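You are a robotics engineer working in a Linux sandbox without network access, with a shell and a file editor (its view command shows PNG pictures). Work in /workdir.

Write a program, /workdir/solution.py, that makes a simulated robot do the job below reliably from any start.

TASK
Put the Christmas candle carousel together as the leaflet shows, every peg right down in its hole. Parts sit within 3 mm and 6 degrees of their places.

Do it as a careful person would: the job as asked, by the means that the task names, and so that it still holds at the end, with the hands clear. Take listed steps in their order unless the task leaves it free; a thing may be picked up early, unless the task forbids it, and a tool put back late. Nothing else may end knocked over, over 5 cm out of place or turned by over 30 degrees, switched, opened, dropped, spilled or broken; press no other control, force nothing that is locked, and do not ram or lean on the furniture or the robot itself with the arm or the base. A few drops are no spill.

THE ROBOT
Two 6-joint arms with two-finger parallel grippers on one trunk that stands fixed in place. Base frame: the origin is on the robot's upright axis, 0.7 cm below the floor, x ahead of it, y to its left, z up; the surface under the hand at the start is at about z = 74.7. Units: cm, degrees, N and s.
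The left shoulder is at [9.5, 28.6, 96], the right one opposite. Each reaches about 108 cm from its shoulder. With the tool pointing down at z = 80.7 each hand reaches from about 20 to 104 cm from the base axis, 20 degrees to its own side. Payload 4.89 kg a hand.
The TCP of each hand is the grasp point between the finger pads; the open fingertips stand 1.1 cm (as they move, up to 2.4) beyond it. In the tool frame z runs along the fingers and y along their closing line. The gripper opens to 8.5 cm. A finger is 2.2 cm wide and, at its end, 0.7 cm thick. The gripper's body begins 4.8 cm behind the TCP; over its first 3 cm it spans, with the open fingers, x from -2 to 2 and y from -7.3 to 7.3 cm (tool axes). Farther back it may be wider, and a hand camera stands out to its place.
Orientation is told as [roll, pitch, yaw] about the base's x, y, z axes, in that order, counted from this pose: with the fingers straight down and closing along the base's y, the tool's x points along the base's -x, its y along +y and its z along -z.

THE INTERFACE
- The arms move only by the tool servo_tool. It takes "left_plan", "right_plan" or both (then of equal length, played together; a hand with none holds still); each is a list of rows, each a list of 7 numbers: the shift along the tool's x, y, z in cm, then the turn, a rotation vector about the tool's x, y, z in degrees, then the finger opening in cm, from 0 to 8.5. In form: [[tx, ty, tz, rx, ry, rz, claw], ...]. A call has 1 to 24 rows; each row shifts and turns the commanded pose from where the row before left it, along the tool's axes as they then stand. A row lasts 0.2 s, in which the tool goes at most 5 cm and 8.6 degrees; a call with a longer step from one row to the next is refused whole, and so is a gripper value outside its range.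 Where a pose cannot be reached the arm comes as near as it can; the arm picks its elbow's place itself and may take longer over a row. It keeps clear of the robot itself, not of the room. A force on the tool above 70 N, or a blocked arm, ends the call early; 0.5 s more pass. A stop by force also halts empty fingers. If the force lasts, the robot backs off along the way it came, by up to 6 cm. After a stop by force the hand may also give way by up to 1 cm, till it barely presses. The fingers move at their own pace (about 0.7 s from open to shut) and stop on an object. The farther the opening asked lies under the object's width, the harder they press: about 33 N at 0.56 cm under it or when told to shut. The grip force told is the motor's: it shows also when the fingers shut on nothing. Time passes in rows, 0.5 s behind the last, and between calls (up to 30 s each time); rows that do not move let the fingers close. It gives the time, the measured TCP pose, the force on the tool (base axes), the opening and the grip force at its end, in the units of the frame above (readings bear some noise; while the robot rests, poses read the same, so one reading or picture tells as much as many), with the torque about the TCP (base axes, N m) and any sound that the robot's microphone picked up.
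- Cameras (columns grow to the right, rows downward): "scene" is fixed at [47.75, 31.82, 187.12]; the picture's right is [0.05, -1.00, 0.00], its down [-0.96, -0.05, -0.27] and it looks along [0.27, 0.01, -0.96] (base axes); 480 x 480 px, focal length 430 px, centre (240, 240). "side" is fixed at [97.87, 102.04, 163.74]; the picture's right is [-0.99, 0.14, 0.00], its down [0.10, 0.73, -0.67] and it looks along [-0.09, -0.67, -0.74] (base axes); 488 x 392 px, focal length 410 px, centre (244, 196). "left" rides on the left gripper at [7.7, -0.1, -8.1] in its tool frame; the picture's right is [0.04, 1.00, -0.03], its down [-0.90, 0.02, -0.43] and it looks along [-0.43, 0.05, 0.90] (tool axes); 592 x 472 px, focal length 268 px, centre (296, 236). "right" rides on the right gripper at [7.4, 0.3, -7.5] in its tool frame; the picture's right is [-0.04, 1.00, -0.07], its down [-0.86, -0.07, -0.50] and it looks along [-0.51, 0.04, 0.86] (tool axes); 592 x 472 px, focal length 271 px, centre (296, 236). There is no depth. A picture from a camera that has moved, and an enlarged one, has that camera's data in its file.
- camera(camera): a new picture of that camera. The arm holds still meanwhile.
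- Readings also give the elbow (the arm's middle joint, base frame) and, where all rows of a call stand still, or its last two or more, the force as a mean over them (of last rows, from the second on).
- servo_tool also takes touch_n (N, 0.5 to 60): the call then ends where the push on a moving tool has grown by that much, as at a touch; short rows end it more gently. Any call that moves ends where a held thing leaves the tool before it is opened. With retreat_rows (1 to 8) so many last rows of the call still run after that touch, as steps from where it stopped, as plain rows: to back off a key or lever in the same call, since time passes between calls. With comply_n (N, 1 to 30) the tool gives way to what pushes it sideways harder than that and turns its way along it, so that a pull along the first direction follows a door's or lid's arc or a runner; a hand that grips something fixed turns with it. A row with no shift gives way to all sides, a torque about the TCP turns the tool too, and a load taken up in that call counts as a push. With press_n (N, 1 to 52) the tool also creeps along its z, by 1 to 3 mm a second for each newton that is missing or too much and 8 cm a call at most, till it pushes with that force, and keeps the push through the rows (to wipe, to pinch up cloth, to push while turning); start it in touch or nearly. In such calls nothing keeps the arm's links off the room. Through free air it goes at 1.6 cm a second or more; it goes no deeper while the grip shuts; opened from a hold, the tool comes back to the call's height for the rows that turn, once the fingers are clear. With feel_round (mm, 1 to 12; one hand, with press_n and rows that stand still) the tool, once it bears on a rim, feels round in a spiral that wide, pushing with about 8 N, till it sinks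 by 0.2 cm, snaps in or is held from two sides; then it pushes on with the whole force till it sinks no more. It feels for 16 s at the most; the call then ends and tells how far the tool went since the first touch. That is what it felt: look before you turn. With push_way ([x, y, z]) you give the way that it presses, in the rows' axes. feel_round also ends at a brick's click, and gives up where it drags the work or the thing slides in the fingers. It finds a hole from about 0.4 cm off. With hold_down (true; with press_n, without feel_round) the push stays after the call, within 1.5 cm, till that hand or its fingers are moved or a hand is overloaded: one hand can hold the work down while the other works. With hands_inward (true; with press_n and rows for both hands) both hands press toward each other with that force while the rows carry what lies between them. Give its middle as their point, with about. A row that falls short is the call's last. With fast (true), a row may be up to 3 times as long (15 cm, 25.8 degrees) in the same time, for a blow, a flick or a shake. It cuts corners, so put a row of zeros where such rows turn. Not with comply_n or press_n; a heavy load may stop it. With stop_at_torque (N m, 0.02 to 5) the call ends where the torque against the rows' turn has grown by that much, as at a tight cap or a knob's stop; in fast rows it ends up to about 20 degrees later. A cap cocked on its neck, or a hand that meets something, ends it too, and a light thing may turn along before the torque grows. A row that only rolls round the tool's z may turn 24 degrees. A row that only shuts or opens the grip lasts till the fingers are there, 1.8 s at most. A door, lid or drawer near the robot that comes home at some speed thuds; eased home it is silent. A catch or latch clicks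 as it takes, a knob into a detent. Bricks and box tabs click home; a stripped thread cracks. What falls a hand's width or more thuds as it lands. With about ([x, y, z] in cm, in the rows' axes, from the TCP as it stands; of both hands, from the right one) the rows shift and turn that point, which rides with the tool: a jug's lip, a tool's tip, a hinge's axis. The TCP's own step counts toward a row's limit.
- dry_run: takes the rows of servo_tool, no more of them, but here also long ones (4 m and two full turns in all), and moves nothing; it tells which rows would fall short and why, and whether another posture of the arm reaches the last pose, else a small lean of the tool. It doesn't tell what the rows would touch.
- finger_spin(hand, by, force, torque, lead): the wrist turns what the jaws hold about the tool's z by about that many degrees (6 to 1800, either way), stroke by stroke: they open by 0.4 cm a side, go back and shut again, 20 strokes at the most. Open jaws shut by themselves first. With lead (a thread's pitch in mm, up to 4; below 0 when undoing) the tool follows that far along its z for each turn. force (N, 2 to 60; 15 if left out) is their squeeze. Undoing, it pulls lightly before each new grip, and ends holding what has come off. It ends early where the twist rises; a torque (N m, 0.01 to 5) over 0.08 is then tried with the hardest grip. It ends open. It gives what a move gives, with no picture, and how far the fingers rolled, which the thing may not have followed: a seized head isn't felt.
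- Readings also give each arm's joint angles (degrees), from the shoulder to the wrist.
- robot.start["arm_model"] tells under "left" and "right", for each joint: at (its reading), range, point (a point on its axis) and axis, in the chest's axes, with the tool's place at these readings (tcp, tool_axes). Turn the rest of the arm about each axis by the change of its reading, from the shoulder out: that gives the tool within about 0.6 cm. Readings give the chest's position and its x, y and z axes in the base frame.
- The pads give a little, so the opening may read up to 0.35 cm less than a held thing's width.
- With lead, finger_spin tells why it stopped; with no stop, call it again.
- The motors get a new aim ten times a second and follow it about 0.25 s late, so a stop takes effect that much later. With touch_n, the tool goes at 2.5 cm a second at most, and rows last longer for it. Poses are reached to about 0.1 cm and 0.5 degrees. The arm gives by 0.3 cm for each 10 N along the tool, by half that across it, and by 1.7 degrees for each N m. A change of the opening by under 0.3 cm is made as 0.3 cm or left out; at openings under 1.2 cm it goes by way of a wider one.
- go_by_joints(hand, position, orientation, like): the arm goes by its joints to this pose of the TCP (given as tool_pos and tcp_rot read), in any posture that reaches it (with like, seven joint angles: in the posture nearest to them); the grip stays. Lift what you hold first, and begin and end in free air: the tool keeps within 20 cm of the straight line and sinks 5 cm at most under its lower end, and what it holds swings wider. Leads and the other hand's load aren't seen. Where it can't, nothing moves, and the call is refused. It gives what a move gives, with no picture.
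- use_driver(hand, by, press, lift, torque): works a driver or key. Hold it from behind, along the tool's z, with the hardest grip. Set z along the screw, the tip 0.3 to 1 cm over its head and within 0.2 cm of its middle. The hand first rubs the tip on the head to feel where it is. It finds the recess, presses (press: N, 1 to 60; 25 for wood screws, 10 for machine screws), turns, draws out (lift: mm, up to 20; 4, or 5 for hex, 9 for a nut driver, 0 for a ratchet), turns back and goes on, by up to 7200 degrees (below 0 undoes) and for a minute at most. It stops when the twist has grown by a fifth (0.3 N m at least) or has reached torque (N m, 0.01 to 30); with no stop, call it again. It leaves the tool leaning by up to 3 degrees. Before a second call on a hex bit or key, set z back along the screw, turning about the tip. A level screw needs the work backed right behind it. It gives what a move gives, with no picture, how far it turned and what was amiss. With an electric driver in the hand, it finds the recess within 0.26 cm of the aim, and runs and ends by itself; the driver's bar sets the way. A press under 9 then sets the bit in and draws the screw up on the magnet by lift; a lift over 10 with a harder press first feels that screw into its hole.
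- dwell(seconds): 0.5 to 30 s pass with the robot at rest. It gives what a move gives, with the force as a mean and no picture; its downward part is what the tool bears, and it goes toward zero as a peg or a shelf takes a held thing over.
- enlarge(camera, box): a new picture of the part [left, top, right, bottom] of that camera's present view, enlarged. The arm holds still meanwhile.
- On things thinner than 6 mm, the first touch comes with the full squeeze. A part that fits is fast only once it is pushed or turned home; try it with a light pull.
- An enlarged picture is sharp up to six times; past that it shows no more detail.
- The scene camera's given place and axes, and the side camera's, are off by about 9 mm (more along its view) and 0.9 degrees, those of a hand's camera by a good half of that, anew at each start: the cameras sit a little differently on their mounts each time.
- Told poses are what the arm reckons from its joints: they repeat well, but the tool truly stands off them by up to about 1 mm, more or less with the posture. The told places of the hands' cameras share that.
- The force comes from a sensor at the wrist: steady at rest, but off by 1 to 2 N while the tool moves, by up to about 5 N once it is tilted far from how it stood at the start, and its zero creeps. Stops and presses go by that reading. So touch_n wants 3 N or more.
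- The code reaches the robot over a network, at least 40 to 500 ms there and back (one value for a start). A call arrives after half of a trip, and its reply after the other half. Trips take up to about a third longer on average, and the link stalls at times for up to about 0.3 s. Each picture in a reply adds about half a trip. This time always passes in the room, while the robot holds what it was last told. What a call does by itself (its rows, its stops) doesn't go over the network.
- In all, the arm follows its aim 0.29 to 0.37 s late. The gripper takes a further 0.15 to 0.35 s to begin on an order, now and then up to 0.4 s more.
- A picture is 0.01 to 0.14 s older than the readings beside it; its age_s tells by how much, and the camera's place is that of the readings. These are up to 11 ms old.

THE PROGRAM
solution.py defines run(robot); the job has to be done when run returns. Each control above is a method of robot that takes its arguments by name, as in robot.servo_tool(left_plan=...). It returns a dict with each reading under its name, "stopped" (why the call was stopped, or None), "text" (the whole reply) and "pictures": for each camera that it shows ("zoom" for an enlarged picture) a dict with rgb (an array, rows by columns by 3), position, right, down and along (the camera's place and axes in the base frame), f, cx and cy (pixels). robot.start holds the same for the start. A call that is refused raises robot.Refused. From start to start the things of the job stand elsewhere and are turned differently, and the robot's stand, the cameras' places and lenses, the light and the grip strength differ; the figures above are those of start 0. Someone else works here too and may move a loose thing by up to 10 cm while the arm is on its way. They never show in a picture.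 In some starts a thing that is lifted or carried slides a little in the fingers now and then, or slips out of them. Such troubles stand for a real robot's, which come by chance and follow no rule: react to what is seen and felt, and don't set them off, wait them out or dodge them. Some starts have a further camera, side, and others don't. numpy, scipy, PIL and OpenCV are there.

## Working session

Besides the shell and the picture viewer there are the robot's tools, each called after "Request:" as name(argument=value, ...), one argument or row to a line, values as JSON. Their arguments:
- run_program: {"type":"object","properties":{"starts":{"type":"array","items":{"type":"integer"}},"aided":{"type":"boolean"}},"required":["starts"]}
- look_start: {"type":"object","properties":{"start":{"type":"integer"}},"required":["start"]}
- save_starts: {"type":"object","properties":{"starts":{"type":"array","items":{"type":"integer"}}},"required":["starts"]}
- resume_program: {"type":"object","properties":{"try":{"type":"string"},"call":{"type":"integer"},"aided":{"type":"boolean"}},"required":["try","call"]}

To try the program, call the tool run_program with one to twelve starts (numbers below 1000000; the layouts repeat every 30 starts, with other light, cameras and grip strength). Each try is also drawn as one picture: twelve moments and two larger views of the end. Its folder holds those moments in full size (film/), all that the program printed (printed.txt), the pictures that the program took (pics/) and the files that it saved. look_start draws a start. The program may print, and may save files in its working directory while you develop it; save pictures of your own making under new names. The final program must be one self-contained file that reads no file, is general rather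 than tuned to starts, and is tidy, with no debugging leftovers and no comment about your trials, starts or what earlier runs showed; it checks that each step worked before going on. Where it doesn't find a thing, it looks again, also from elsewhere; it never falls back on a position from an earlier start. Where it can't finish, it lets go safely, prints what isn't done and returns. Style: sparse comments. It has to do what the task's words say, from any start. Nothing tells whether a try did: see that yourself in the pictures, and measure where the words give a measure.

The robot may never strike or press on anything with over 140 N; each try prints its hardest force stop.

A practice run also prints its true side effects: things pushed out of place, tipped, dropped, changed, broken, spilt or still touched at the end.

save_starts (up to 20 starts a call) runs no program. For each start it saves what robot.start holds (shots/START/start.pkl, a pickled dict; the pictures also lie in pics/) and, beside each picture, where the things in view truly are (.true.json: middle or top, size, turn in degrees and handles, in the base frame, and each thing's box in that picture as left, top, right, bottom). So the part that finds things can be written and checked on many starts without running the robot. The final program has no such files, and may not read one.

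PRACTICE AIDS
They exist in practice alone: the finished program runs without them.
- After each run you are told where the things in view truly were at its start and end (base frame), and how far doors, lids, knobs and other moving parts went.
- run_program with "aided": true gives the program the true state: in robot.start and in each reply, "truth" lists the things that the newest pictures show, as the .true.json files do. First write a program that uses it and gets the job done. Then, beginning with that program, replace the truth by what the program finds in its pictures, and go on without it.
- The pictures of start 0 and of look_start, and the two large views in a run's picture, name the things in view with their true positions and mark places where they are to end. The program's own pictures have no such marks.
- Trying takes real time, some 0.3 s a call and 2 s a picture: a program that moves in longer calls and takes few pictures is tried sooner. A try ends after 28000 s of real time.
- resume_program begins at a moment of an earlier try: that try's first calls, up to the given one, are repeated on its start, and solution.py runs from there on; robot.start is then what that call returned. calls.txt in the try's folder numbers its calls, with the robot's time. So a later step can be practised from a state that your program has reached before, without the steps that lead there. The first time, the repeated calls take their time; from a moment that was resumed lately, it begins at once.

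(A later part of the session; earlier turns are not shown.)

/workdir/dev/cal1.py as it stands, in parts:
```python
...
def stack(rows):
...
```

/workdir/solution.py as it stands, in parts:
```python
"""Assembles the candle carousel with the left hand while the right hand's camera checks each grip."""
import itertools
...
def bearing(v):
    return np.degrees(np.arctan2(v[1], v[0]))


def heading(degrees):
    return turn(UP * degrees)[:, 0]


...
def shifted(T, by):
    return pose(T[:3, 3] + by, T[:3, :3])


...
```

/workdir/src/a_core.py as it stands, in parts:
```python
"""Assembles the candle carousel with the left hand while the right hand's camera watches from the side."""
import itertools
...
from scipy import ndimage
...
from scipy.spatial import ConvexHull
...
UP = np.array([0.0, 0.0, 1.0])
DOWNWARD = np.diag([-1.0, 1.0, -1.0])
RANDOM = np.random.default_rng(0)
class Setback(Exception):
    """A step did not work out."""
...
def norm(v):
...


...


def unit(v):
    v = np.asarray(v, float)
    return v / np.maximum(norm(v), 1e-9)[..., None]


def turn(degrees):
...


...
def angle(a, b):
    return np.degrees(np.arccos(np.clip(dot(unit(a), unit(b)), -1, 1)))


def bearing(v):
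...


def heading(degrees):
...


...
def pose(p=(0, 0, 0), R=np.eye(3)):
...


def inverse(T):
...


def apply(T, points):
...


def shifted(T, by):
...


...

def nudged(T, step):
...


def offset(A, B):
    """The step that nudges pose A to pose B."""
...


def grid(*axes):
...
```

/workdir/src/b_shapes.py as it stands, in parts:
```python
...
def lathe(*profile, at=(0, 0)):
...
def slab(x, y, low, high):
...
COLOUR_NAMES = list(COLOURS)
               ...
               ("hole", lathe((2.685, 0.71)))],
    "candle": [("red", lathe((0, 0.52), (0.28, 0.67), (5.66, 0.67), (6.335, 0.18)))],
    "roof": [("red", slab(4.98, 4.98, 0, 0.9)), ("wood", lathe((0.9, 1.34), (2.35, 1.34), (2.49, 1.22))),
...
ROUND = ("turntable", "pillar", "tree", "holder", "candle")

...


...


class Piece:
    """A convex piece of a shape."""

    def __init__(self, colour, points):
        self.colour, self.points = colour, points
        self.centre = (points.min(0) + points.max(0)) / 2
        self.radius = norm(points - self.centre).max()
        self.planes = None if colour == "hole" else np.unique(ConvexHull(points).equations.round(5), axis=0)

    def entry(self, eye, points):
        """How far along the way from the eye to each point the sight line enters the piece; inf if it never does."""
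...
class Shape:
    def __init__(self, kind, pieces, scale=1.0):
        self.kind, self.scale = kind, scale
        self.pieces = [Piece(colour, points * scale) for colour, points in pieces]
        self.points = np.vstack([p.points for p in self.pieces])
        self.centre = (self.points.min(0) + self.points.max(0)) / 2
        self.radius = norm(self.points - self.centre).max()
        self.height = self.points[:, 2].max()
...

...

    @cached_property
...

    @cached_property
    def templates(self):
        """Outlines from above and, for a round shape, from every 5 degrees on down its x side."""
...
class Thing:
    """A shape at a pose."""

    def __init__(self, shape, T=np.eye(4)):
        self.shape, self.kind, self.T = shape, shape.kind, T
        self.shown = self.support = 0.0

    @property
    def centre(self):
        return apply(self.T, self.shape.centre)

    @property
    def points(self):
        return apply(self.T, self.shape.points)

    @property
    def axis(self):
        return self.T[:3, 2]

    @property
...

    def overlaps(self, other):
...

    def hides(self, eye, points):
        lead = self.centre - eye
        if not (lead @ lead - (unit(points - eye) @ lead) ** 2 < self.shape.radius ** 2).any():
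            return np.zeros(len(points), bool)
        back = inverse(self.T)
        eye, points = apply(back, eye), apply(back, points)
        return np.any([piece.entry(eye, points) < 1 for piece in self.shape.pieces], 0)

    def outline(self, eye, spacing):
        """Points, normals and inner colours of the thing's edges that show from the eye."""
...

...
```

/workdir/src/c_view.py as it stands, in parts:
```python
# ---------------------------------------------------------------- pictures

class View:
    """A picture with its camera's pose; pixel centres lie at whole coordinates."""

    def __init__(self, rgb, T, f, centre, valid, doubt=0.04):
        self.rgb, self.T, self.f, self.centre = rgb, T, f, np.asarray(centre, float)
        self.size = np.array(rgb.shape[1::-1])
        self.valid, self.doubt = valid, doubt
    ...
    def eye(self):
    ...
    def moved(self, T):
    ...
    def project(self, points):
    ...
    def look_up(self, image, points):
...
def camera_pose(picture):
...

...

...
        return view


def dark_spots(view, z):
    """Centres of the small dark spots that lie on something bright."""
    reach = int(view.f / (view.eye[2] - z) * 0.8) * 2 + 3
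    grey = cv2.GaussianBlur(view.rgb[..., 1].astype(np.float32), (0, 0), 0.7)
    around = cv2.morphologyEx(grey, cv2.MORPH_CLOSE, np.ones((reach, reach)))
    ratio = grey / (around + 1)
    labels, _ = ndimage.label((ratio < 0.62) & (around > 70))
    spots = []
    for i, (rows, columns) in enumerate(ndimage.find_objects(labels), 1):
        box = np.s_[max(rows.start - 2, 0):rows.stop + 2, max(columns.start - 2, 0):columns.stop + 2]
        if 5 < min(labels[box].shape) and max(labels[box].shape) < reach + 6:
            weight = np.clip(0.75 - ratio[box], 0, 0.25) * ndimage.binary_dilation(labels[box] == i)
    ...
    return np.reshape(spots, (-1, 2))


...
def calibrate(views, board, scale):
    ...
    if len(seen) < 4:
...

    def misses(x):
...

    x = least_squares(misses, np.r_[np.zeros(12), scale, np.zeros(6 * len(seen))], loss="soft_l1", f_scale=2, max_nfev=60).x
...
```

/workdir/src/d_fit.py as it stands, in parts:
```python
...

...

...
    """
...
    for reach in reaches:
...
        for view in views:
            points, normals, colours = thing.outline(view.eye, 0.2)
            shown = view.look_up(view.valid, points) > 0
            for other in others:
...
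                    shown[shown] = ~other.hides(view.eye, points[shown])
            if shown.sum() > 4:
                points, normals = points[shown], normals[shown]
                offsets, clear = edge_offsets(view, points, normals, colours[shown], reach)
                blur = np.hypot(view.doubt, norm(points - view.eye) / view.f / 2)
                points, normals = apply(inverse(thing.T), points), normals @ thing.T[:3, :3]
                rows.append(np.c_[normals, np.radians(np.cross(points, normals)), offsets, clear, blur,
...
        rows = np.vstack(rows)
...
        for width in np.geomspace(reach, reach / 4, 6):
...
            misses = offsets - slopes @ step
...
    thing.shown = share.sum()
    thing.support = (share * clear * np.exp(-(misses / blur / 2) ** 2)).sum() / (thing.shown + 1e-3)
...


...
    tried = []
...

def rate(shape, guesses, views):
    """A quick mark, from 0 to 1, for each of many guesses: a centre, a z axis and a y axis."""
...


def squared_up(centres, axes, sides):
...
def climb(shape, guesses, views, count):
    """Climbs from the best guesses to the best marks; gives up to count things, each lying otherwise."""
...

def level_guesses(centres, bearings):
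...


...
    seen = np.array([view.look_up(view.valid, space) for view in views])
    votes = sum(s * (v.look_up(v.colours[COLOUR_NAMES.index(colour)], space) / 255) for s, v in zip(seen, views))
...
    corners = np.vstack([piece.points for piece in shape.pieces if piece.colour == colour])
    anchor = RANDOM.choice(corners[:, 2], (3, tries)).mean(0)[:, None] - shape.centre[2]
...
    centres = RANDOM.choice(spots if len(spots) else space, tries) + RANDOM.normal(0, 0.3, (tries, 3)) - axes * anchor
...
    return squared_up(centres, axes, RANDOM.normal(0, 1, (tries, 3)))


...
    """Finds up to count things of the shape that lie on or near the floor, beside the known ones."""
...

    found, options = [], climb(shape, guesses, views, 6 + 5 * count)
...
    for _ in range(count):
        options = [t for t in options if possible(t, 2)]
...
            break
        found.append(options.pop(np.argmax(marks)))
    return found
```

View /workdir/v/a.png

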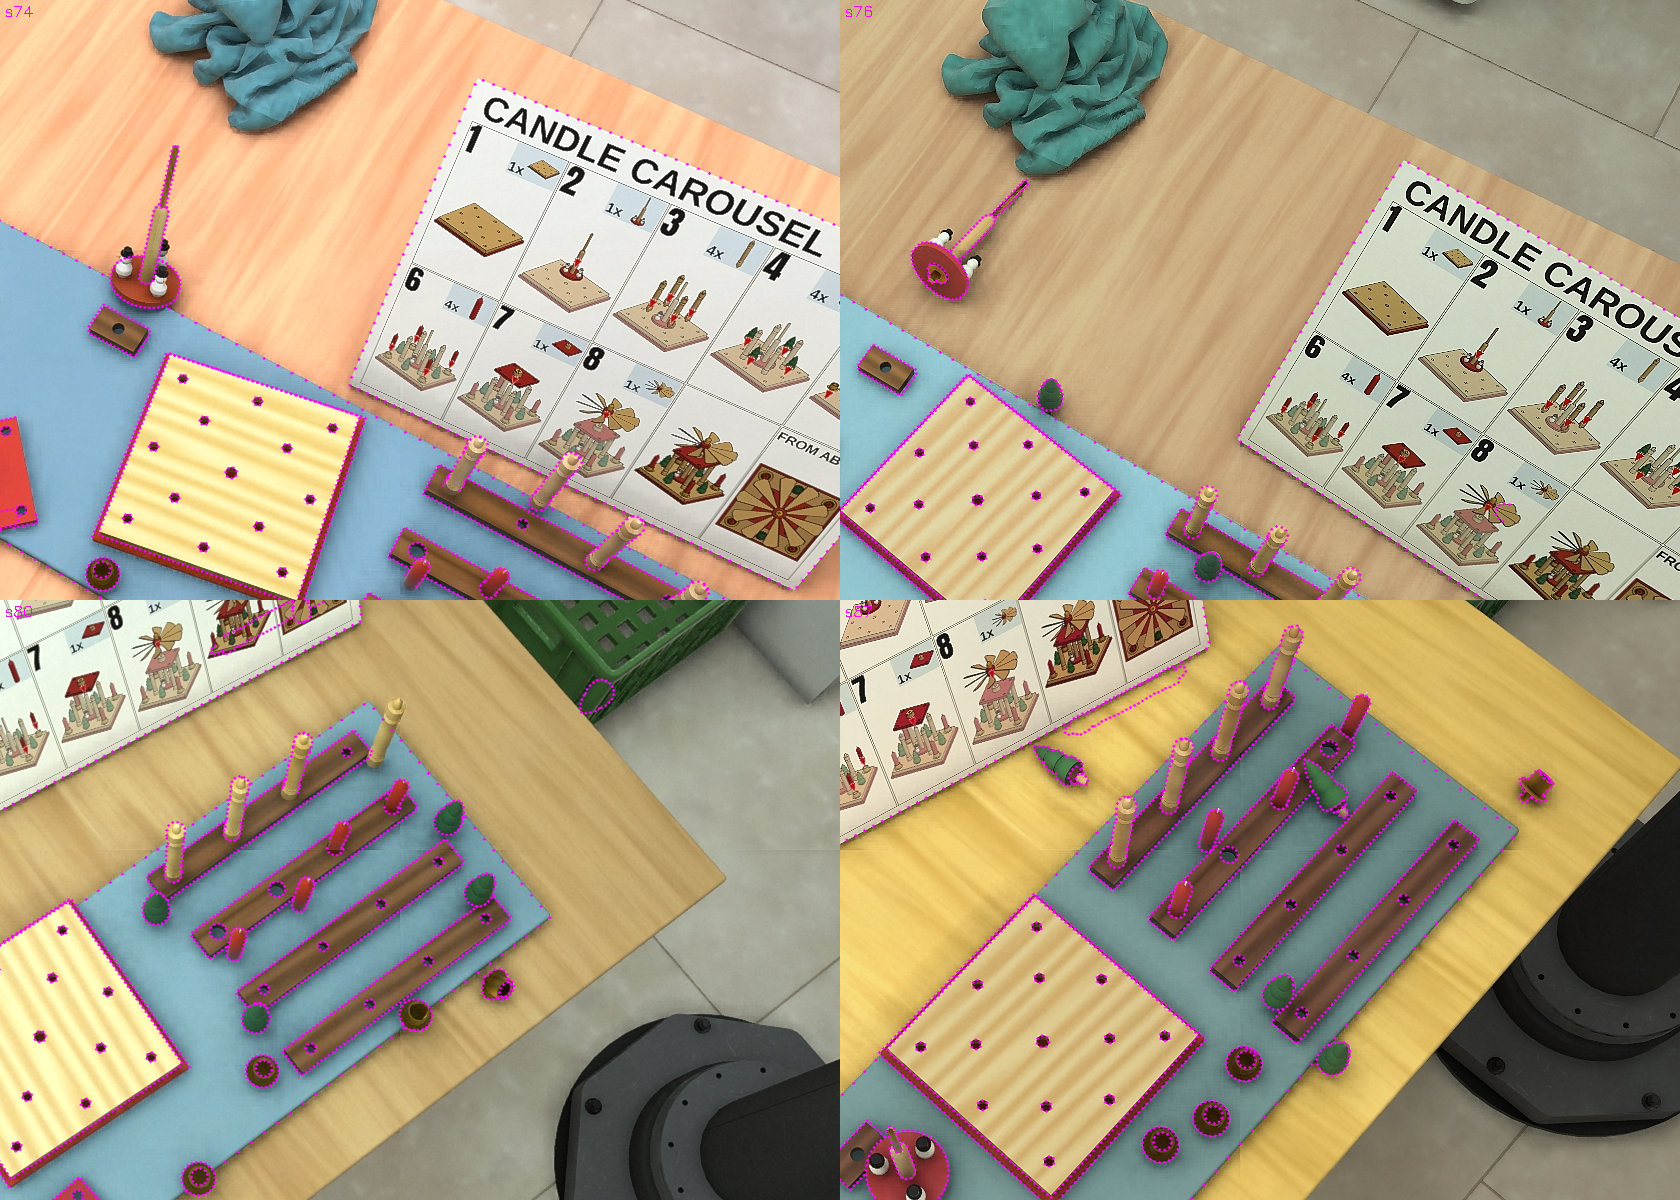

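```bash
cd /workdir
python3 - <<'E'
s=open('src/a_core.py').read()
s=s.replace("from scipy.optimize import least_squares","from scipy.optimize import least_squares, linear_sum_assignment")
s=s.replace('''    return np.degrees(np.arctan2(v[1], v[0]))''','''    return np.degrees(np.arctan2(v[..., 1], v[..., 0]))''')
s=s.replace('''    return turn(UP * degrees)[:, 0]''','''    a = np.radians(degrees)
    return np.stack([np.cos(a), np.sin(a), 0 * a], -1)''')
s=s.replace('''def unit(v)''','''def dot(a, b):
    return (a * b).sum(-1)


def unit(v)''').replace("(unit(a) * unit(b)).sum(-1)","dot(unit(a), unit(b))")
s=s.replace('''    return pose(T[:3, 3] + by, T[:3, :3])''','''    return pose(by) @ T


def spun(degrees):
    return pose(R=turn(UP * degrees))''')
s=s.replace("checks each grip","watches from the side")
open('src/a_core.py','w').write(s)

s=open('src/b_shapes.py').read()
s=s.replace('''"candle": [("red", lathe((0, 0.52), (0.28, 0.67), (5.66, 0.67), (6.335, 0.18)))],''','''"candle": [("red", lathe((0, 0.52), (0.28, 0.67), (5.66, 0.67), (6.335, 0.18)))],''')
s=s.replace('''

class Piece''','''

def fingertip(width):
    """How far beyond the TCP the fingertips stand at this opening."""
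    return np.sqrt(5.715 ** 2 - (width / 2 - 0.55) ** 2) - 3.295


@lru_cache(maxsize=None)
def gripper(tenths):
    y, tip = tenths / 20, fingertip(tenths / 10)
    link = [(y + 0.15, tip - 3.9), (y + 1.4, tip - 3.7), (y + 3.2, tip - 5.2), (6.4 + y / 4, -7.3), (5.5, -9.5), (0.8, -9.5)]
    finger = [grid([-1.1, 1.1], [y, y + 0.7], [tip - 3.8, tip]), grid([-0.75, 0.75], [y + 0.7, y + 1.35], [tip - 3.8, tip - 0.6]),
              np.array([(x, *corner) for x in (-1.4, 1.4) for corner in link])]
    body = [slab(2, y + 1.6, -9.5, -4.6), lathe((-20, 4.5), (-9.2, 4.3))[::3], grid([-5.9, -3], [-2.1, 2.1], [-12.8, -8.2]),
            grid([3, 10.4], [-2, 2], [-15, -10]), grid([6, 10.4], [-2, 2], [-10, -7.8])]
    return Shape("gripper", [("grey", p) for p in finger + [p * [1, -1, 1] for p in finger] + body])


class Piece''',1)
s=s.replace('''    @cached_property
    def templates''','''    def contains(self, points, margin=0.0):
        return any((points @ p.planes[:, :3].T + p.planes[:, 3]).max(1).min() < margin for p in self.pieces if p.colour != "hole")

    @cached_property
    def skin(self):
        """Points spread over the surface."""
        points = [self.points]
        for piece in self.pieces:
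            if piece.colour != "hole":
                for corners in piece.points[ConvexHull(piece.points).simplices]:
                    points += [np.linspace(a, b, int(norm(a - b) / 0.7) + 2) for a, b in itertools.combinations(corners, 2)]
        points = np.vstack(points)
        return points[np.unique(np.round(points / 0.6), axis=0, return_index=True)[1]]

    @cached_property
    def templates''')
a=s.index('        core = apply'); b=s.index('    def hides')
s=s[:a]+'''        core = other.centre + np.outer([-0.2, 0, 0.2], other.axis) * other.shape.height
        return self.shape.contains(apply(inverse(self.T), core), 0.3)

'''+s[b:]
s=s.rstrip()+'''


def joined(things):
    """The things as one, in the first one's frame."""
    back = inverse(things[0].T)
    pieces = [(p.colour, apply(back @ t.T, p.points)) for t in things for p in t.shape.pieces]
    return Thing(Shape("group", pieces), things[0].T)


'''
open('src/b_shapes.py','w').write(s)

s=open('src/c_view.py').read()
s=s.replace("fit.x[12], fit\n","fit.x[12]\n").replace("    fit = least_squares(misses, np.r_[np.zeros(12), scale, np.zeros(6 * len(seen))], loss=\"soft_l1\", f_scale=2, max_nfev=60)\n    return fit.x[:6], nudged(board, fit.x[6:12]), fit.x[12]","    x = least_squares(misses, np.r_[np.zeros(12), scale, np.zeros(6 * len(seen))], loss=\"soft_l1\", f_scale=2, max_nfev=60).x\n    return nudged(np.eye(4), x[:6]), nudged(board, x[6:12]), x[12]")
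s=s.replace('''def dark_spots''','''class Camera:
    def __init__(self, robot, name, arm=None, doubt=0.04):
        self.robot, self.name, self.arm, self.doubt = robot, name, arm, doubt
        picture = robot.start["pictures"][name]
        self.lens = View(picture["rgb"], camera_pose(picture), picture["f"], (picture["cx"], picture["cy"]), None)
        self.mount = inverse(arm.tool) @ self.lens.T if arm else None
        self.error = np.eye(4)

    def shoot(self, points=None, zoom=None):
        """A view that holds the points: one enlarged picture or, at a given zoom, as many as it takes."""
        size = self.lens.size
        low, high = 0 * size, size
        if points is not None:
            T = self.arm.tool @ self.mount if self.arm else self.lens.T
            pixels = np.clip(self.lens.moved(T @ self.error).project(points), 0, size)
            low, high = pixels.min(0), pixels.max(0)
        tile = np.ceil(size / (zoom or min(6, (size / np.maximum(high - low, 1)).min())))
        count = np.maximum(np.ceil((high - low) / tile - 0.1), 1)
        first = np.clip(np.round((low + high - count * tile) / 2), 0, np.maximum(size - count * tile, 0))
        tiles = [self.robot.enlarge(camera=self.name, box=[int(v) for v in (*corner, *(corner + tile))])["pictures"]["zoom"]
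                 for corner in np.minimum(first + grid(*map(np.arange, count)) * tile, size - tile)]
        centres = np.array([(t["cx"], t["cy"]) for t in tiles])
        corners = np.round(centres.max(0) - centres).astype(int)
        height, width = tiles[0]["rgb"].shape[:2]
        rgb = np.zeros((corners[:, 1].max() + height, corners[:, 0].max() + width, 3), np.uint8)
        for t, (x, y) in zip(tiles, corners):
            rgb[y:y + height, x:x + width] = t["rgb"]
        valid = np.pad(np.ones(np.subtract(rgb.shape[:2], 6), np.uint8), 3)
        view = View(rgb, camera_pose(tiles[-1]) @ self.error, tiles[0]["f"], centres.max(0) - 0.5, valid, self.doubt)
        if self.arm:
            self.arm.tool = camera_pose(tiles[-1]) @ inverse(self.mount)
            for piece in self.arm.hand.shape.pieces[:7]:
                ring = cv2.convexHull(np.int32(view.project(apply(self.arm.tool, piece.points))))
                cv2.fillConvexPoly(valid, ring, 0)
                cv2.polylines(valid, [ring], True, 0, int(view.f / 60))
        return view


def dark_spots''')
open('src/c_view.py','w').write(s)

s=open('src/d_fit.py').read()
a=s.index('def fit('); b=s.index('def rate')
s=s[:a]+'''def fit(thing, views, others=(), reaches=(0.6, 0.35, 0.2), play=FREE):
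    """Moves the thing, by about play in its own axes, till its outline lies on the views' edges; gives a mark.

    Notes on the thing how many outlines' worth of it show, and the share of that which the edges support.
    """
    start, stiffness = thing.T, 1 / (np.square(play) + 1e-9)
    for reach in reaches:
        rows = [np.zeros((0, 11))]
        for view in views:
            points, normals, colours = thing.outline(view.eye, 0.2)
            shown = view.look_up(view.valid, points) > 0
            for other in others:
                if other is not thing:
                    shown[shown] = ~other.hides(view.eye, points[shown])
            if shown.sum() > 4:
                points, normals = points[shown], normals[shown]
                offsets, clear = edge_offsets(view, points, normals, colours[shown], reach)
                blur = np.hypot(view.doubt, norm(points - view.eye) / view.f / 2)
                points, normals = apply(inverse(thing.T), points), normals @ thing.T[:3, :3]
                rows.append(np.c_[normals, np.radians(np.cross(points, normals)), offsets, clear, blur,
                                  clear / blur ** 2 / (1 + len(points) / 40), np.full(len(points), 1 / len(shown))])
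        rows = np.vstack(rows)
        slopes, (offsets, clear, blur, weights, share) = rows[:, :6], rows[:, 6:].T
        misses, pull = offsets, stiffness * offset(thing.T, start)
        for width in np.geomspace(reach, reach / 4, 6):
            weighted = slopes.T * weights / (1 + (misses / np.maximum(width, blur)) ** 2) ** 2
            step = np.linalg.solve(weighted @ slopes + np.diag(stiffness), weighted @ offsets + pull)
            misses = offsets - slopes @ step
        thing.T = nudged(thing.T, step * [1, 1, 1, 1, 1, thing.kind not in ROUND])
    thing.shown = share.sum()
    thing.support = (share * clear * np.exp(-(misses / blur / 2) ** 2)).sum() / (thing.shown + 1e-3)
    return thing.mark


def refit(thing, views, others, steps, enough=1.0, **options):
    """Fits the thing from each of several steps away, and keeps the best."""
    tried = []
    for step in steps:
        tried.append(Thing(thing.shape, nudged(thing.T @ pose(thing.shape.centre), step) @ pose(-thing.shape.centre)))
        fit(tried[-1], views, [other for other in others if other is not thing], **options)
        if tried[-1].support > enough:
            break
    best = max(tried, key=lambda t: t.mark)
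    thing.T, thing.shown, thing.support = best.T, best.shown, best.support
    return thing.mark


def aligned(view, group, others=(), steps=(np.zeros(6),), **options):
    """The view with its camera moved so that it agrees with a thing whose pose is known."""
    twin = Thing(group.shape, group.T)
    refit(twin, [view], others, steps, **options)
    return view.moved(group.T @ inverse(twin.T) @ view.T)


'''+s[b:]
s=s.replace('''pictures

def edge_offsets''','''pictures

FREE = (2, 2, 2, 25, 25, 25)
FLAT = (2, 2, 0.04, 0, 0, 5)
SNUG = (0.03, 0.03, 0.03, 0.3, 0.3, 0.3)


def edge_offsets''')
a=s.index('def level_guesses')
s=s[:a]+'''def level_guesses(centres, bearings):
    return np.stack([centres, np.broadcast_to(UP, centres.shape), heading(bearings + 90)], 1)


def colour_guesses(shape, colour, views, space, levels, tries):
    """Guesses that rest on one of the levels, upright or not, with the pieces of that colour where the views show it."""
    seen = np.array([view.look_up(view.valid, space) for view in views])
    votes = sum(s * (v.look_up(v.colours[COLOUR_NAMES.index(colour)], space) / 255) for s, v in zip(seen, views))
    spots = space[votes > 0.45 * np.maximum(seen.sum(0), 1.5)]
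    corners = np.vstack([piece.points for piece in shape.pieces if piece.colour == colour])
    anchor = RANDOM.choice(corners[:, 2], (3, tries)).mean(0)[:, None] - shape.centre[2]
    axes = unit(RANDOM.normal(0, 1, (tries, 3)) * [1, 1, 0.5] + UP * RANDOM.choice([0, 0, 2, 1e3, 1e3], (tries, 1)))
    centres = RANDOM.choice(spots if len(spots) else space, tries) + RANDOM.normal(0, 0.3, (tries, 3)) - axes * anchor
    tilts = np.arange(0, 181, 5)
    depths = [((shape.centre - shape.points) @ turn([0, a, 0])[2]).max() for a in tilts]
    centres[:, 2] = RANDOM.choice(levels, tries) + np.interp(angle(axes, UP), tilts, depths)
    return squared_up(centres, axes, RANDOM.normal(0, 1, (tries, 3)))


def search(shape, guesses, views, known, floor, count=1, play=FREE):
    """Finds up to count things of the shape that lie on or near the floor, beside the known ones."""
    def possible(thing, slack):
        return -slack < thing.points[:, 2].min() - floor < 4 + slack and not any(t.overlaps(thing) for t in known + found)

    found, options = [], climb(shape, guesses, views, 6 + 5 * count)
    if shape.kind in ("holder", "candle"):
        options += [Thing(shape, t.T @ shape.flip) for t in options]
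    for _ in range(count):
        options = [t for t in options if possible(t, 2)]
        marks = [fit(t, views, known + found, (0.2,) if found else (0.6, 0.35, 0.2), play)
                 * possible(t, 0.7) * (0.8 if t.axis[2] < -0.6 and t.kind != "pillar" else 1) for t in options]
        if not options or max(marks) < (0.33 if len(views) > 1 else 0.15):
            break
        found.append(options.pop(np.argmax(marks)))
    return found


'''
open('src/d_fit.py','w').write(s)
s=open('src/b_shapes.py').read()
s=s.replace('''        self.height = self.points[:, 2].max()
''','''        self.height = self.points[:, 2].max()
        self.flip = pose(UP * self.height, DOWNWARD)
''').replace('''    def overlaps''','''    @property
    def mark(self):
        return self.support * self.shown / (self.shown + 0.7)

    def overlaps''')
open('src/b_shapes.py','w').write(s)
E
cat > src/e_arm.py <<'E'
# ---------------------------------------------------------------- the arms

class Terrain:
    """The heights of the things' tops, widened by several margins."""
    CELL, CORNER, SIZE = 0.2, np.array([0, -70]), np.array([700, 900])
    MARGINS = (1, 2, 4, 7, 13)

    def __init__(self, things, floor):
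        self.top = np.full(self.SIZE, floor, np.float32)
        for thing in things:
            for piece in thing.shape.pieces:
                self.stamp(piece, thing.T)

    def cells(self, points):
        return np.clip((points[..., :2] - self.CORNER) / self.CELL + 0.5, 0, self.SIZE - 1).astype(int)

    def stamp(self, piece, T):
        cells, back = self.cells(apply(T, piece.points)), inverse(T)
        cells = grid(*map(np.arange, cells.min(0), cells.max(0) + 1)).astype(int)
        ground = np.c_[cells * self.CELL + self.CORNER, np.zeros(len(cells))]
        tops = 1e5 * (1 - piece.entry(apply(back, ground.mean(0) + UP * 1e5), apply(back, ground)))
        self.top[tuple(cells.T)] = np.maximum(self.top[tuple(cells.T)], tops)

    @cached_property
    def widened(self):
        maps = [self.top]
        for r in np.diff((0, *self.MARGINS)):
            maps.append(cv2.dilate(maps[-1], np.uint8(np.hypot(*np.ogrid[-r:r + 1, -r:r + 1]) < r + 0.45)))
        return np.stack(maps[1:], -1).reshape(-1, len(self.MARGINS))

    def height(self, points):
        return self.top[tuple(self.cells(points).T)]

    def gaps(self, points):
        """For each set of points and each margin, the least height of the points over the terrain."""
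        return (points[..., 2:] - self.widened[self.cells(points) @ (self.SIZE[1], 1)]).min(-2)


def placed(poses, points):
    return points @ poses[:, :3, :3].transpose(0, 2, 1) + poses[:, None, :3, 3]


class Arm:
    def __init__(self, robot, side):
        self.robot, self.side = robot, side
        self.read(robot.start)
        self.aim, self.claw, self.held = self.tool, 8.5, None
        model = robot.start["arm_model"][side]
        points, axes = np.array(model["point"]), np.array(model["axis"])
        flat = points - np.outer(points @ axes[1], axes[1])
        self.shoulder = points[0] + robot.start["chest position"]
        self.upper, self.fore = norm(flat[3] - flat[1]), norm(flat[4] - flat[3])
        self.aside = (points[5] - points[0]) @ axes[1]
        self.wrist = abs((points[6] - points[5]) @ axes[5])
        self.length = abs((model["tcp"] - points[5]) @ axes[6])

    def read(self, reply):
        R = Rotation.from_euler("xyz", reply[self.side + "_tcp_rot"], degrees=True).as_matrix()
        self.tool = pose(reply[self.side + "_tool_pos"], R @ DOWNWARD)
        self.width, self.force = reply[self.side + "_width"], np.array(reply[self.side + "_ft_force"])

    @property
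    def hand(self):
        return Thing(gripper(round(self.width * 10)), self.tool)

    def posture(self, T):
        """For tool poses: azimuth, pitch, roll and spin; the reach to spare; and the joints from the elbow on."""
        x, z = T[..., :3, 0], T[..., :3, 2]
        last = T[..., :3, 3] - self.length * z - self.shoulder
        azimuth = bearing(last) - np.degrees(np.arcsin(self.aside / np.maximum(norm(last[..., :2]), 20)))
        ahead, across = heading(azimuth), heading(azimuth + 90)
        w = unit(np.cross(z, across))
        middle = last - self.wrist * w
        first = middle - self.aside * across
        span = norm(first)[..., None]
        along = np.minimum((span ** 2 + self.upper ** 2 - self.fore ** 2) / (2 * span), self.upper)
        elbow = unit(first) * along + np.cross(unit(first), across) * np.sqrt(self.upper ** 2 - along ** 2)
        pitch, spin = np.degrees([np.arctan2(w[..., 2], dot(w, ahead)), np.arctan2(dot(x, np.cross(z, w)), -dot(x, w))])
        angles = np.stack([azimuth, pitch, 90 - angle(z, across), spin], -1)
        return angles, self.upper + self.fore - span[..., 0], np.stack([elbow, first, middle, last], -2) + self.shoulder

    @staticmethod
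    def attitude(azimuth, pitch, roll, spin):
        return turn(UP * azimuth) @ turn([0, -pitch, 0]) @ turn([roll, 0, 0]) @ turn(UP * spin) @ DOWNWARD

    def body(self, poses, width):
        """Points on the gripper and under the wrist and forearm, for each tool pose."""
        joints = self.posture(poses)[2]
        blend = np.array([np.interp([0.55, 0.7, 0.85, 1, 1.33, 1.67, 2, 2.5, 3], range(4), row) for row in np.eye(4)]).T
        ball = np.vstack([heading(np.arange(0, 360, 45)) * 6 - UP * 4.5, heading(np.arange(0, 360, 120)) * 2.5 - UP * 7])
        links = ((blend @ joints)[:, :, None] + ball).reshape(len(poses), -1, 3)
        return np.concatenate([placed(poses, gripper(round(width * 10)).skin), links], 1)

    def within_reach(self, poses, pivot):
        """The poses, leaned toward the shoulder about a point of the tool as far as it takes to reach them."""
        poses = np.array(poses)
        for _ in range(60):
            angles, spare, _ = self.posture(poses)
            far = spare < 0.6
            if not far.any():
                break
            (azimuth, pitch), lack = angles[far, :2].T, np.minimum(0.63 - spare[far], 1.5)[:, None]
            point = placed(poses[far], pivot[None])[:, 0] - heading(azimuth) * lack * (pitch >= 48)[:, None]
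            lean = Rotation.from_rotvec(heading(azimuth - 90) * lack * 1.5 * (pitch < 48)[:, None], degrees=True)
            poses[far, :3, :3] = lean.as_matrix() @ poses[far, :3, :3]
            poses[far, :3, 3] = point - poses[far, :3, :3] @ pivot
        return poses

    def between(self, A, B, shares):
        a, b = self.posture(A)[0], self.posture(B)[0]
        poses = [pose(A[:3, 3] + (B[:3, 3] - A[:3, 3]) * s, self.attitude(*(a + (b - a) * s))) for s in shares]
        return self.within_reach(poses, self.held.T[:3, 3] if self.held else UP * 2)

    def leg(self, A, B, stride):
        """Poses that lead from A to B, gently at both ends."""
        for count in itertools.count(1):
            paces = np.minimum(np.minimum(np.arange(count), np.arange(count)[::-1]) + (0.4 if stride > 1 else 1), 1)
            poses = self.between(A, B, np.cumsum([0, *paces]) / paces.sum())
            steps = np.array([offset(a, b) for a, b in zip(poses, poses[1:])])
            if norm(steps[:, :3]).max() <= stride and norm(steps[:, 3:]).max() < 8.3:
                return list(poses[1:])
            if count > 150:
                raise Setback("there is no smooth way for the arm")

    def play(self, poses, **options):
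        """Runs through the poses; tells why it stopped early, if it did."""
        for chunk in np.array_split(poses, (len(poses) + 23) // 24):
            way = [self.aim, *chunk]
            rows = [[*offset(a, b).tolist(), float(self.claw)] for a, b in zip(way, chunk)]
            reply = self.robot.servo_tool(**{self.side + "_plan": rows}, **options)
            self.read(reply)
            self.aim = chunk[-1]
            miss = offset(self.aim, self.tool)
            if reply["stopped"] or "press_n" in options or norm(miss[:3]) > 1 or norm(miss[3:]) > 3:
                self.aim = pose(self.tool[:3, 3], (self.aim if norm(miss[3:]) < 1 else self.tool)[:3, :3])
                return reply["stopped"] or (None if "press_n" in options else "it fell short")
        return None

    def go(self, *goals, stride=4.8):
        why = self.play([p for a, b in zip((self.aim, *goals), goals) for p in self.leg(a, b, stride)])
        if why:
            raise Setback(f"the arm stopped: {why}")

    def travel(self, goal, terrain, claw=None):
        """Goes straight up, over whatever stands on the way, and straight down to the goal."""
        poses = self.between(self.aim, goal, np.linspace(0, 1, 30))
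        points = self.body(poses, max(self.width, claw or 0))
        if self.held:
            points = np.concatenate([points, placed(poses @ self.held.T, self.held.shape.skin)], 1)
        height = (poses[:, 2, 3] - terrain.gaps(points)[:, -1]).max() + 2
        up, over = (shifted(T, UP * max(height - T[2, 3], 0)) for T in (self.aim, goal))
        if claw is not None and claw > self.claw and height > self.aim[2, 3]:
            self.go(up)
        self.claw = self.claw if claw is None else claw
        self.go(*[T for T, end in ((up, self.aim), (over, goal)) if T[2, 3] > end[2, 3] + 0.01], goal)

    def creep(self, goal, stride=1.0, **options):
        """A short move that brings the measured pose, not the commanded one, to the goal."""
        step = offset(self.tool, goal)
        count = int(max(norm(step[:3]) / stride, norm(step[3:]) / 4)) + 1
        return self.play([nudged(self.aim, step * (i + 1) / count) for i in range(count)], **options)

    def grip(self, claw):
        self.claw = claw
        self.play([self.aim])


E
cat > src/f_plan.py <<'E'
# ---------------------------------------------------------------- choosing grips

# Where each part is held: the lowest height for a fingertip, the band that the pads bear on, and its width.
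BANDS = {"turntable": [(12.6, 10.4, 16.4, 0.56), (6.5, 5, 9.75, 1.33)], "pillar": [(8.4, 9.1, 11.04, 1.5)],
         "tree": [(1.27, 1.54, 2.43, 2.38)], "holder": [(1.62, 1.7, 2.685, 1.91)], "candle": [(3.2, 3, 5.66, 1.34)],
         "roof": [(1.2, 1.3, 2.4, 2.68)], "fan": [(2.75, 2.85, 3.87, 1.5)]}
ROOM_TO_TAKE, ROOM_TO_LEAVE = 1.6, 1.0


class Grip:
    """A pose of the tool in a part's frame."""

    def __init__(self, T, width, contact, cost):
        self.T, self.width, self.contact, self.cost = T, width, contact, cost


@lru_cache(maxsize=None)
def grips(shape):
    """The best grips at each lean of the tool against the part's axis, with the fingertips more or less far past it."""
    found = []
    for (floor, low, high, width), lean in itertools.product(np.multiply(BANDS[shape.kind], shape.scale), range(-135, 136, 5)):
        R, band = turn([0, lean, 0]) @ DOWNWARD, np.outer(np.arange(low, high, 0.05), UP)
        tips = grid(np.arange(-2.4, 2.5, 0.1), [0], floor + 1.1 * abs(R[0, 2]) + np.array([0, 0.5, 1.5]))
        x, _, z = np.moveaxis((band - tips[:, None]) @ R, -1, 0)
        touching = (abs(x) < 0.95) & (-3.6 < z) & (z < -0.15)
        contact = touching.sum(1) * 0.05
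        off_middle = abs((x * touching).sum(1)) / (touching.sum(1) + 1e-6)
        cost = 3 * (1 - np.minimum(contact / min(high - low, 2), 1)) + 0.5 * off_middle + 0.1 * (tips[:, 2] - floor)
        past = tips[:, 0] * np.sign(R[0, 2]) + 1.1 * abs(R[2, 2])
        cost = np.where(contact > 0.45, cost + np.maximum(1.1 - past, 0), np.inf)
        for i in {np.where(past < most, cost, np.inf).argmin() for most in (0.55, 0.75, 1, 1.3, 9)}:
            T = pose(tips[i] - R[:, 2] * fingertip(width), R)
            if np.isfinite(cost[i]) and not shape.contains(apply(T, gripper(round(width * 10) + 3).skin)):
                found += [Grip(spun(a) @ T, width, contact[i], cost[i]) for a in ((22.5, 67.5) if shape.kind == "roof" else (0,))]
    return found


def alike(shape, T):
    """Poses in which the part fills the same space as in T."""
    if shape.kind == "roof":
        return np.array([T @ spun(a) for a in range(0, 360, 90)])
    poses = np.array([T @ spun(bearing(T[2]) + a) for a in range(0, 360, 10)])
    return np.concatenate([poses, poses @ shape.flip]) if shape.kind == "pillar" else poses


def awkwardness(arm, poses, grip):
    """What each tool pose costs the arm, obstacles aside; inf where it can't be had."""
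    angles, spare, joints = arm.posture(poses)
    spare = np.minimum(spare, arm.posture(shifted(poses, UP * 7))[1])
    tilt = angle(poses[:, :3, 2], -UP)
    possible = (spare > 0.65) & (tilt < 76) & (abs(angles[:, 1:]) < (70, 66, 165)).all(1)
    possible &= (abs(poses[:, 2, 1]) * (grip.contact + 0.8) < 0.45) & (norm((joints[:, 1] - arm.shoulder)[:, :2]) > 24)
    return np.where(possible, (tilt / 35) ** 2 + (angles[:, 3] / 200) ** 2 + 0.2 * np.maximum(3 - spare, 0), np.inf)


def best_pose(arm, terrain, poses, grip, room):
    """The cost of the best of the tool poses that can be reached from above, and its number."""
    costs = awkwardness(arm, poses, grip)
    crowding = np.zeros(len(poses))
    for lift in (0, 10, 13, 16):
        lifted = shifted(poses, UP * lift)
        i = np.flatnonzero(np.isfinite(costs) & ((lift == 0) | (arm.posture(lifted)[1] < 0.6)))
        if len(i):
            gaps = terrain.gaps(arm.body(arm.within_reach(lifted[i], inverse(grip.T)[:3, 3]), grip.width + room))
            crowding[i] = np.maximum(crowding[i], np.array([np.inf, 9, 3.5, 1, 0.25, 0])[(gaps > 0.12).sum(1)])
    costs += crowding
    return costs.min(), costs.argmin()


def best_moves(arm, terrains, parts, targets):
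    """For each part and target pose: the cost of moving it there, with the grip and the tool's pose to take it.

    Each part has its own terrain, which lacks that part; the last terrain is for the targets.
    """
    shape = parts[0].shape
    ends = [alike(shape, T) for T in [part.T for part in parts] + list(targets)]
    options = grips(shape)
    least = np.array([[awkwardness(arm, poses @ grip.T, grip).min() for grip in options] for poses in ends])

    @lru_cache(maxsize=None)
    def end_cost(e, g):
        room = ROOM_TO_TAKE if e < len(parts) else ROOM_TO_LEAVE
        return best_pose(arm, terrains[min(e, len(parts))], ends[e] @ options[g].T, options[g], room)

    costs, moves = np.full((len(parts), len(targets)), np.inf), {}
    for i, j in np.ndindex(costs.shape):
        bounds = least[i] + least[len(parts) + j] + [grip.cost for grip in options]
        for g in np.argsort(bounds):
            if bounds[g] >= costs[i, j]:
                break
            cost, k = end_cost(i, g)
            if cost < costs[i, j] and cost + end_cost(len(parts) + j, g)[0] + options[g].cost < costs[i, j]:
                costs[i, j] = cost + end_cost(len(parts) + j, g)[0] + options[g].cost
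                moves[i, j] = options[g], ends[i][k]
    return costs, moves


E
```

```text
(no output)
```

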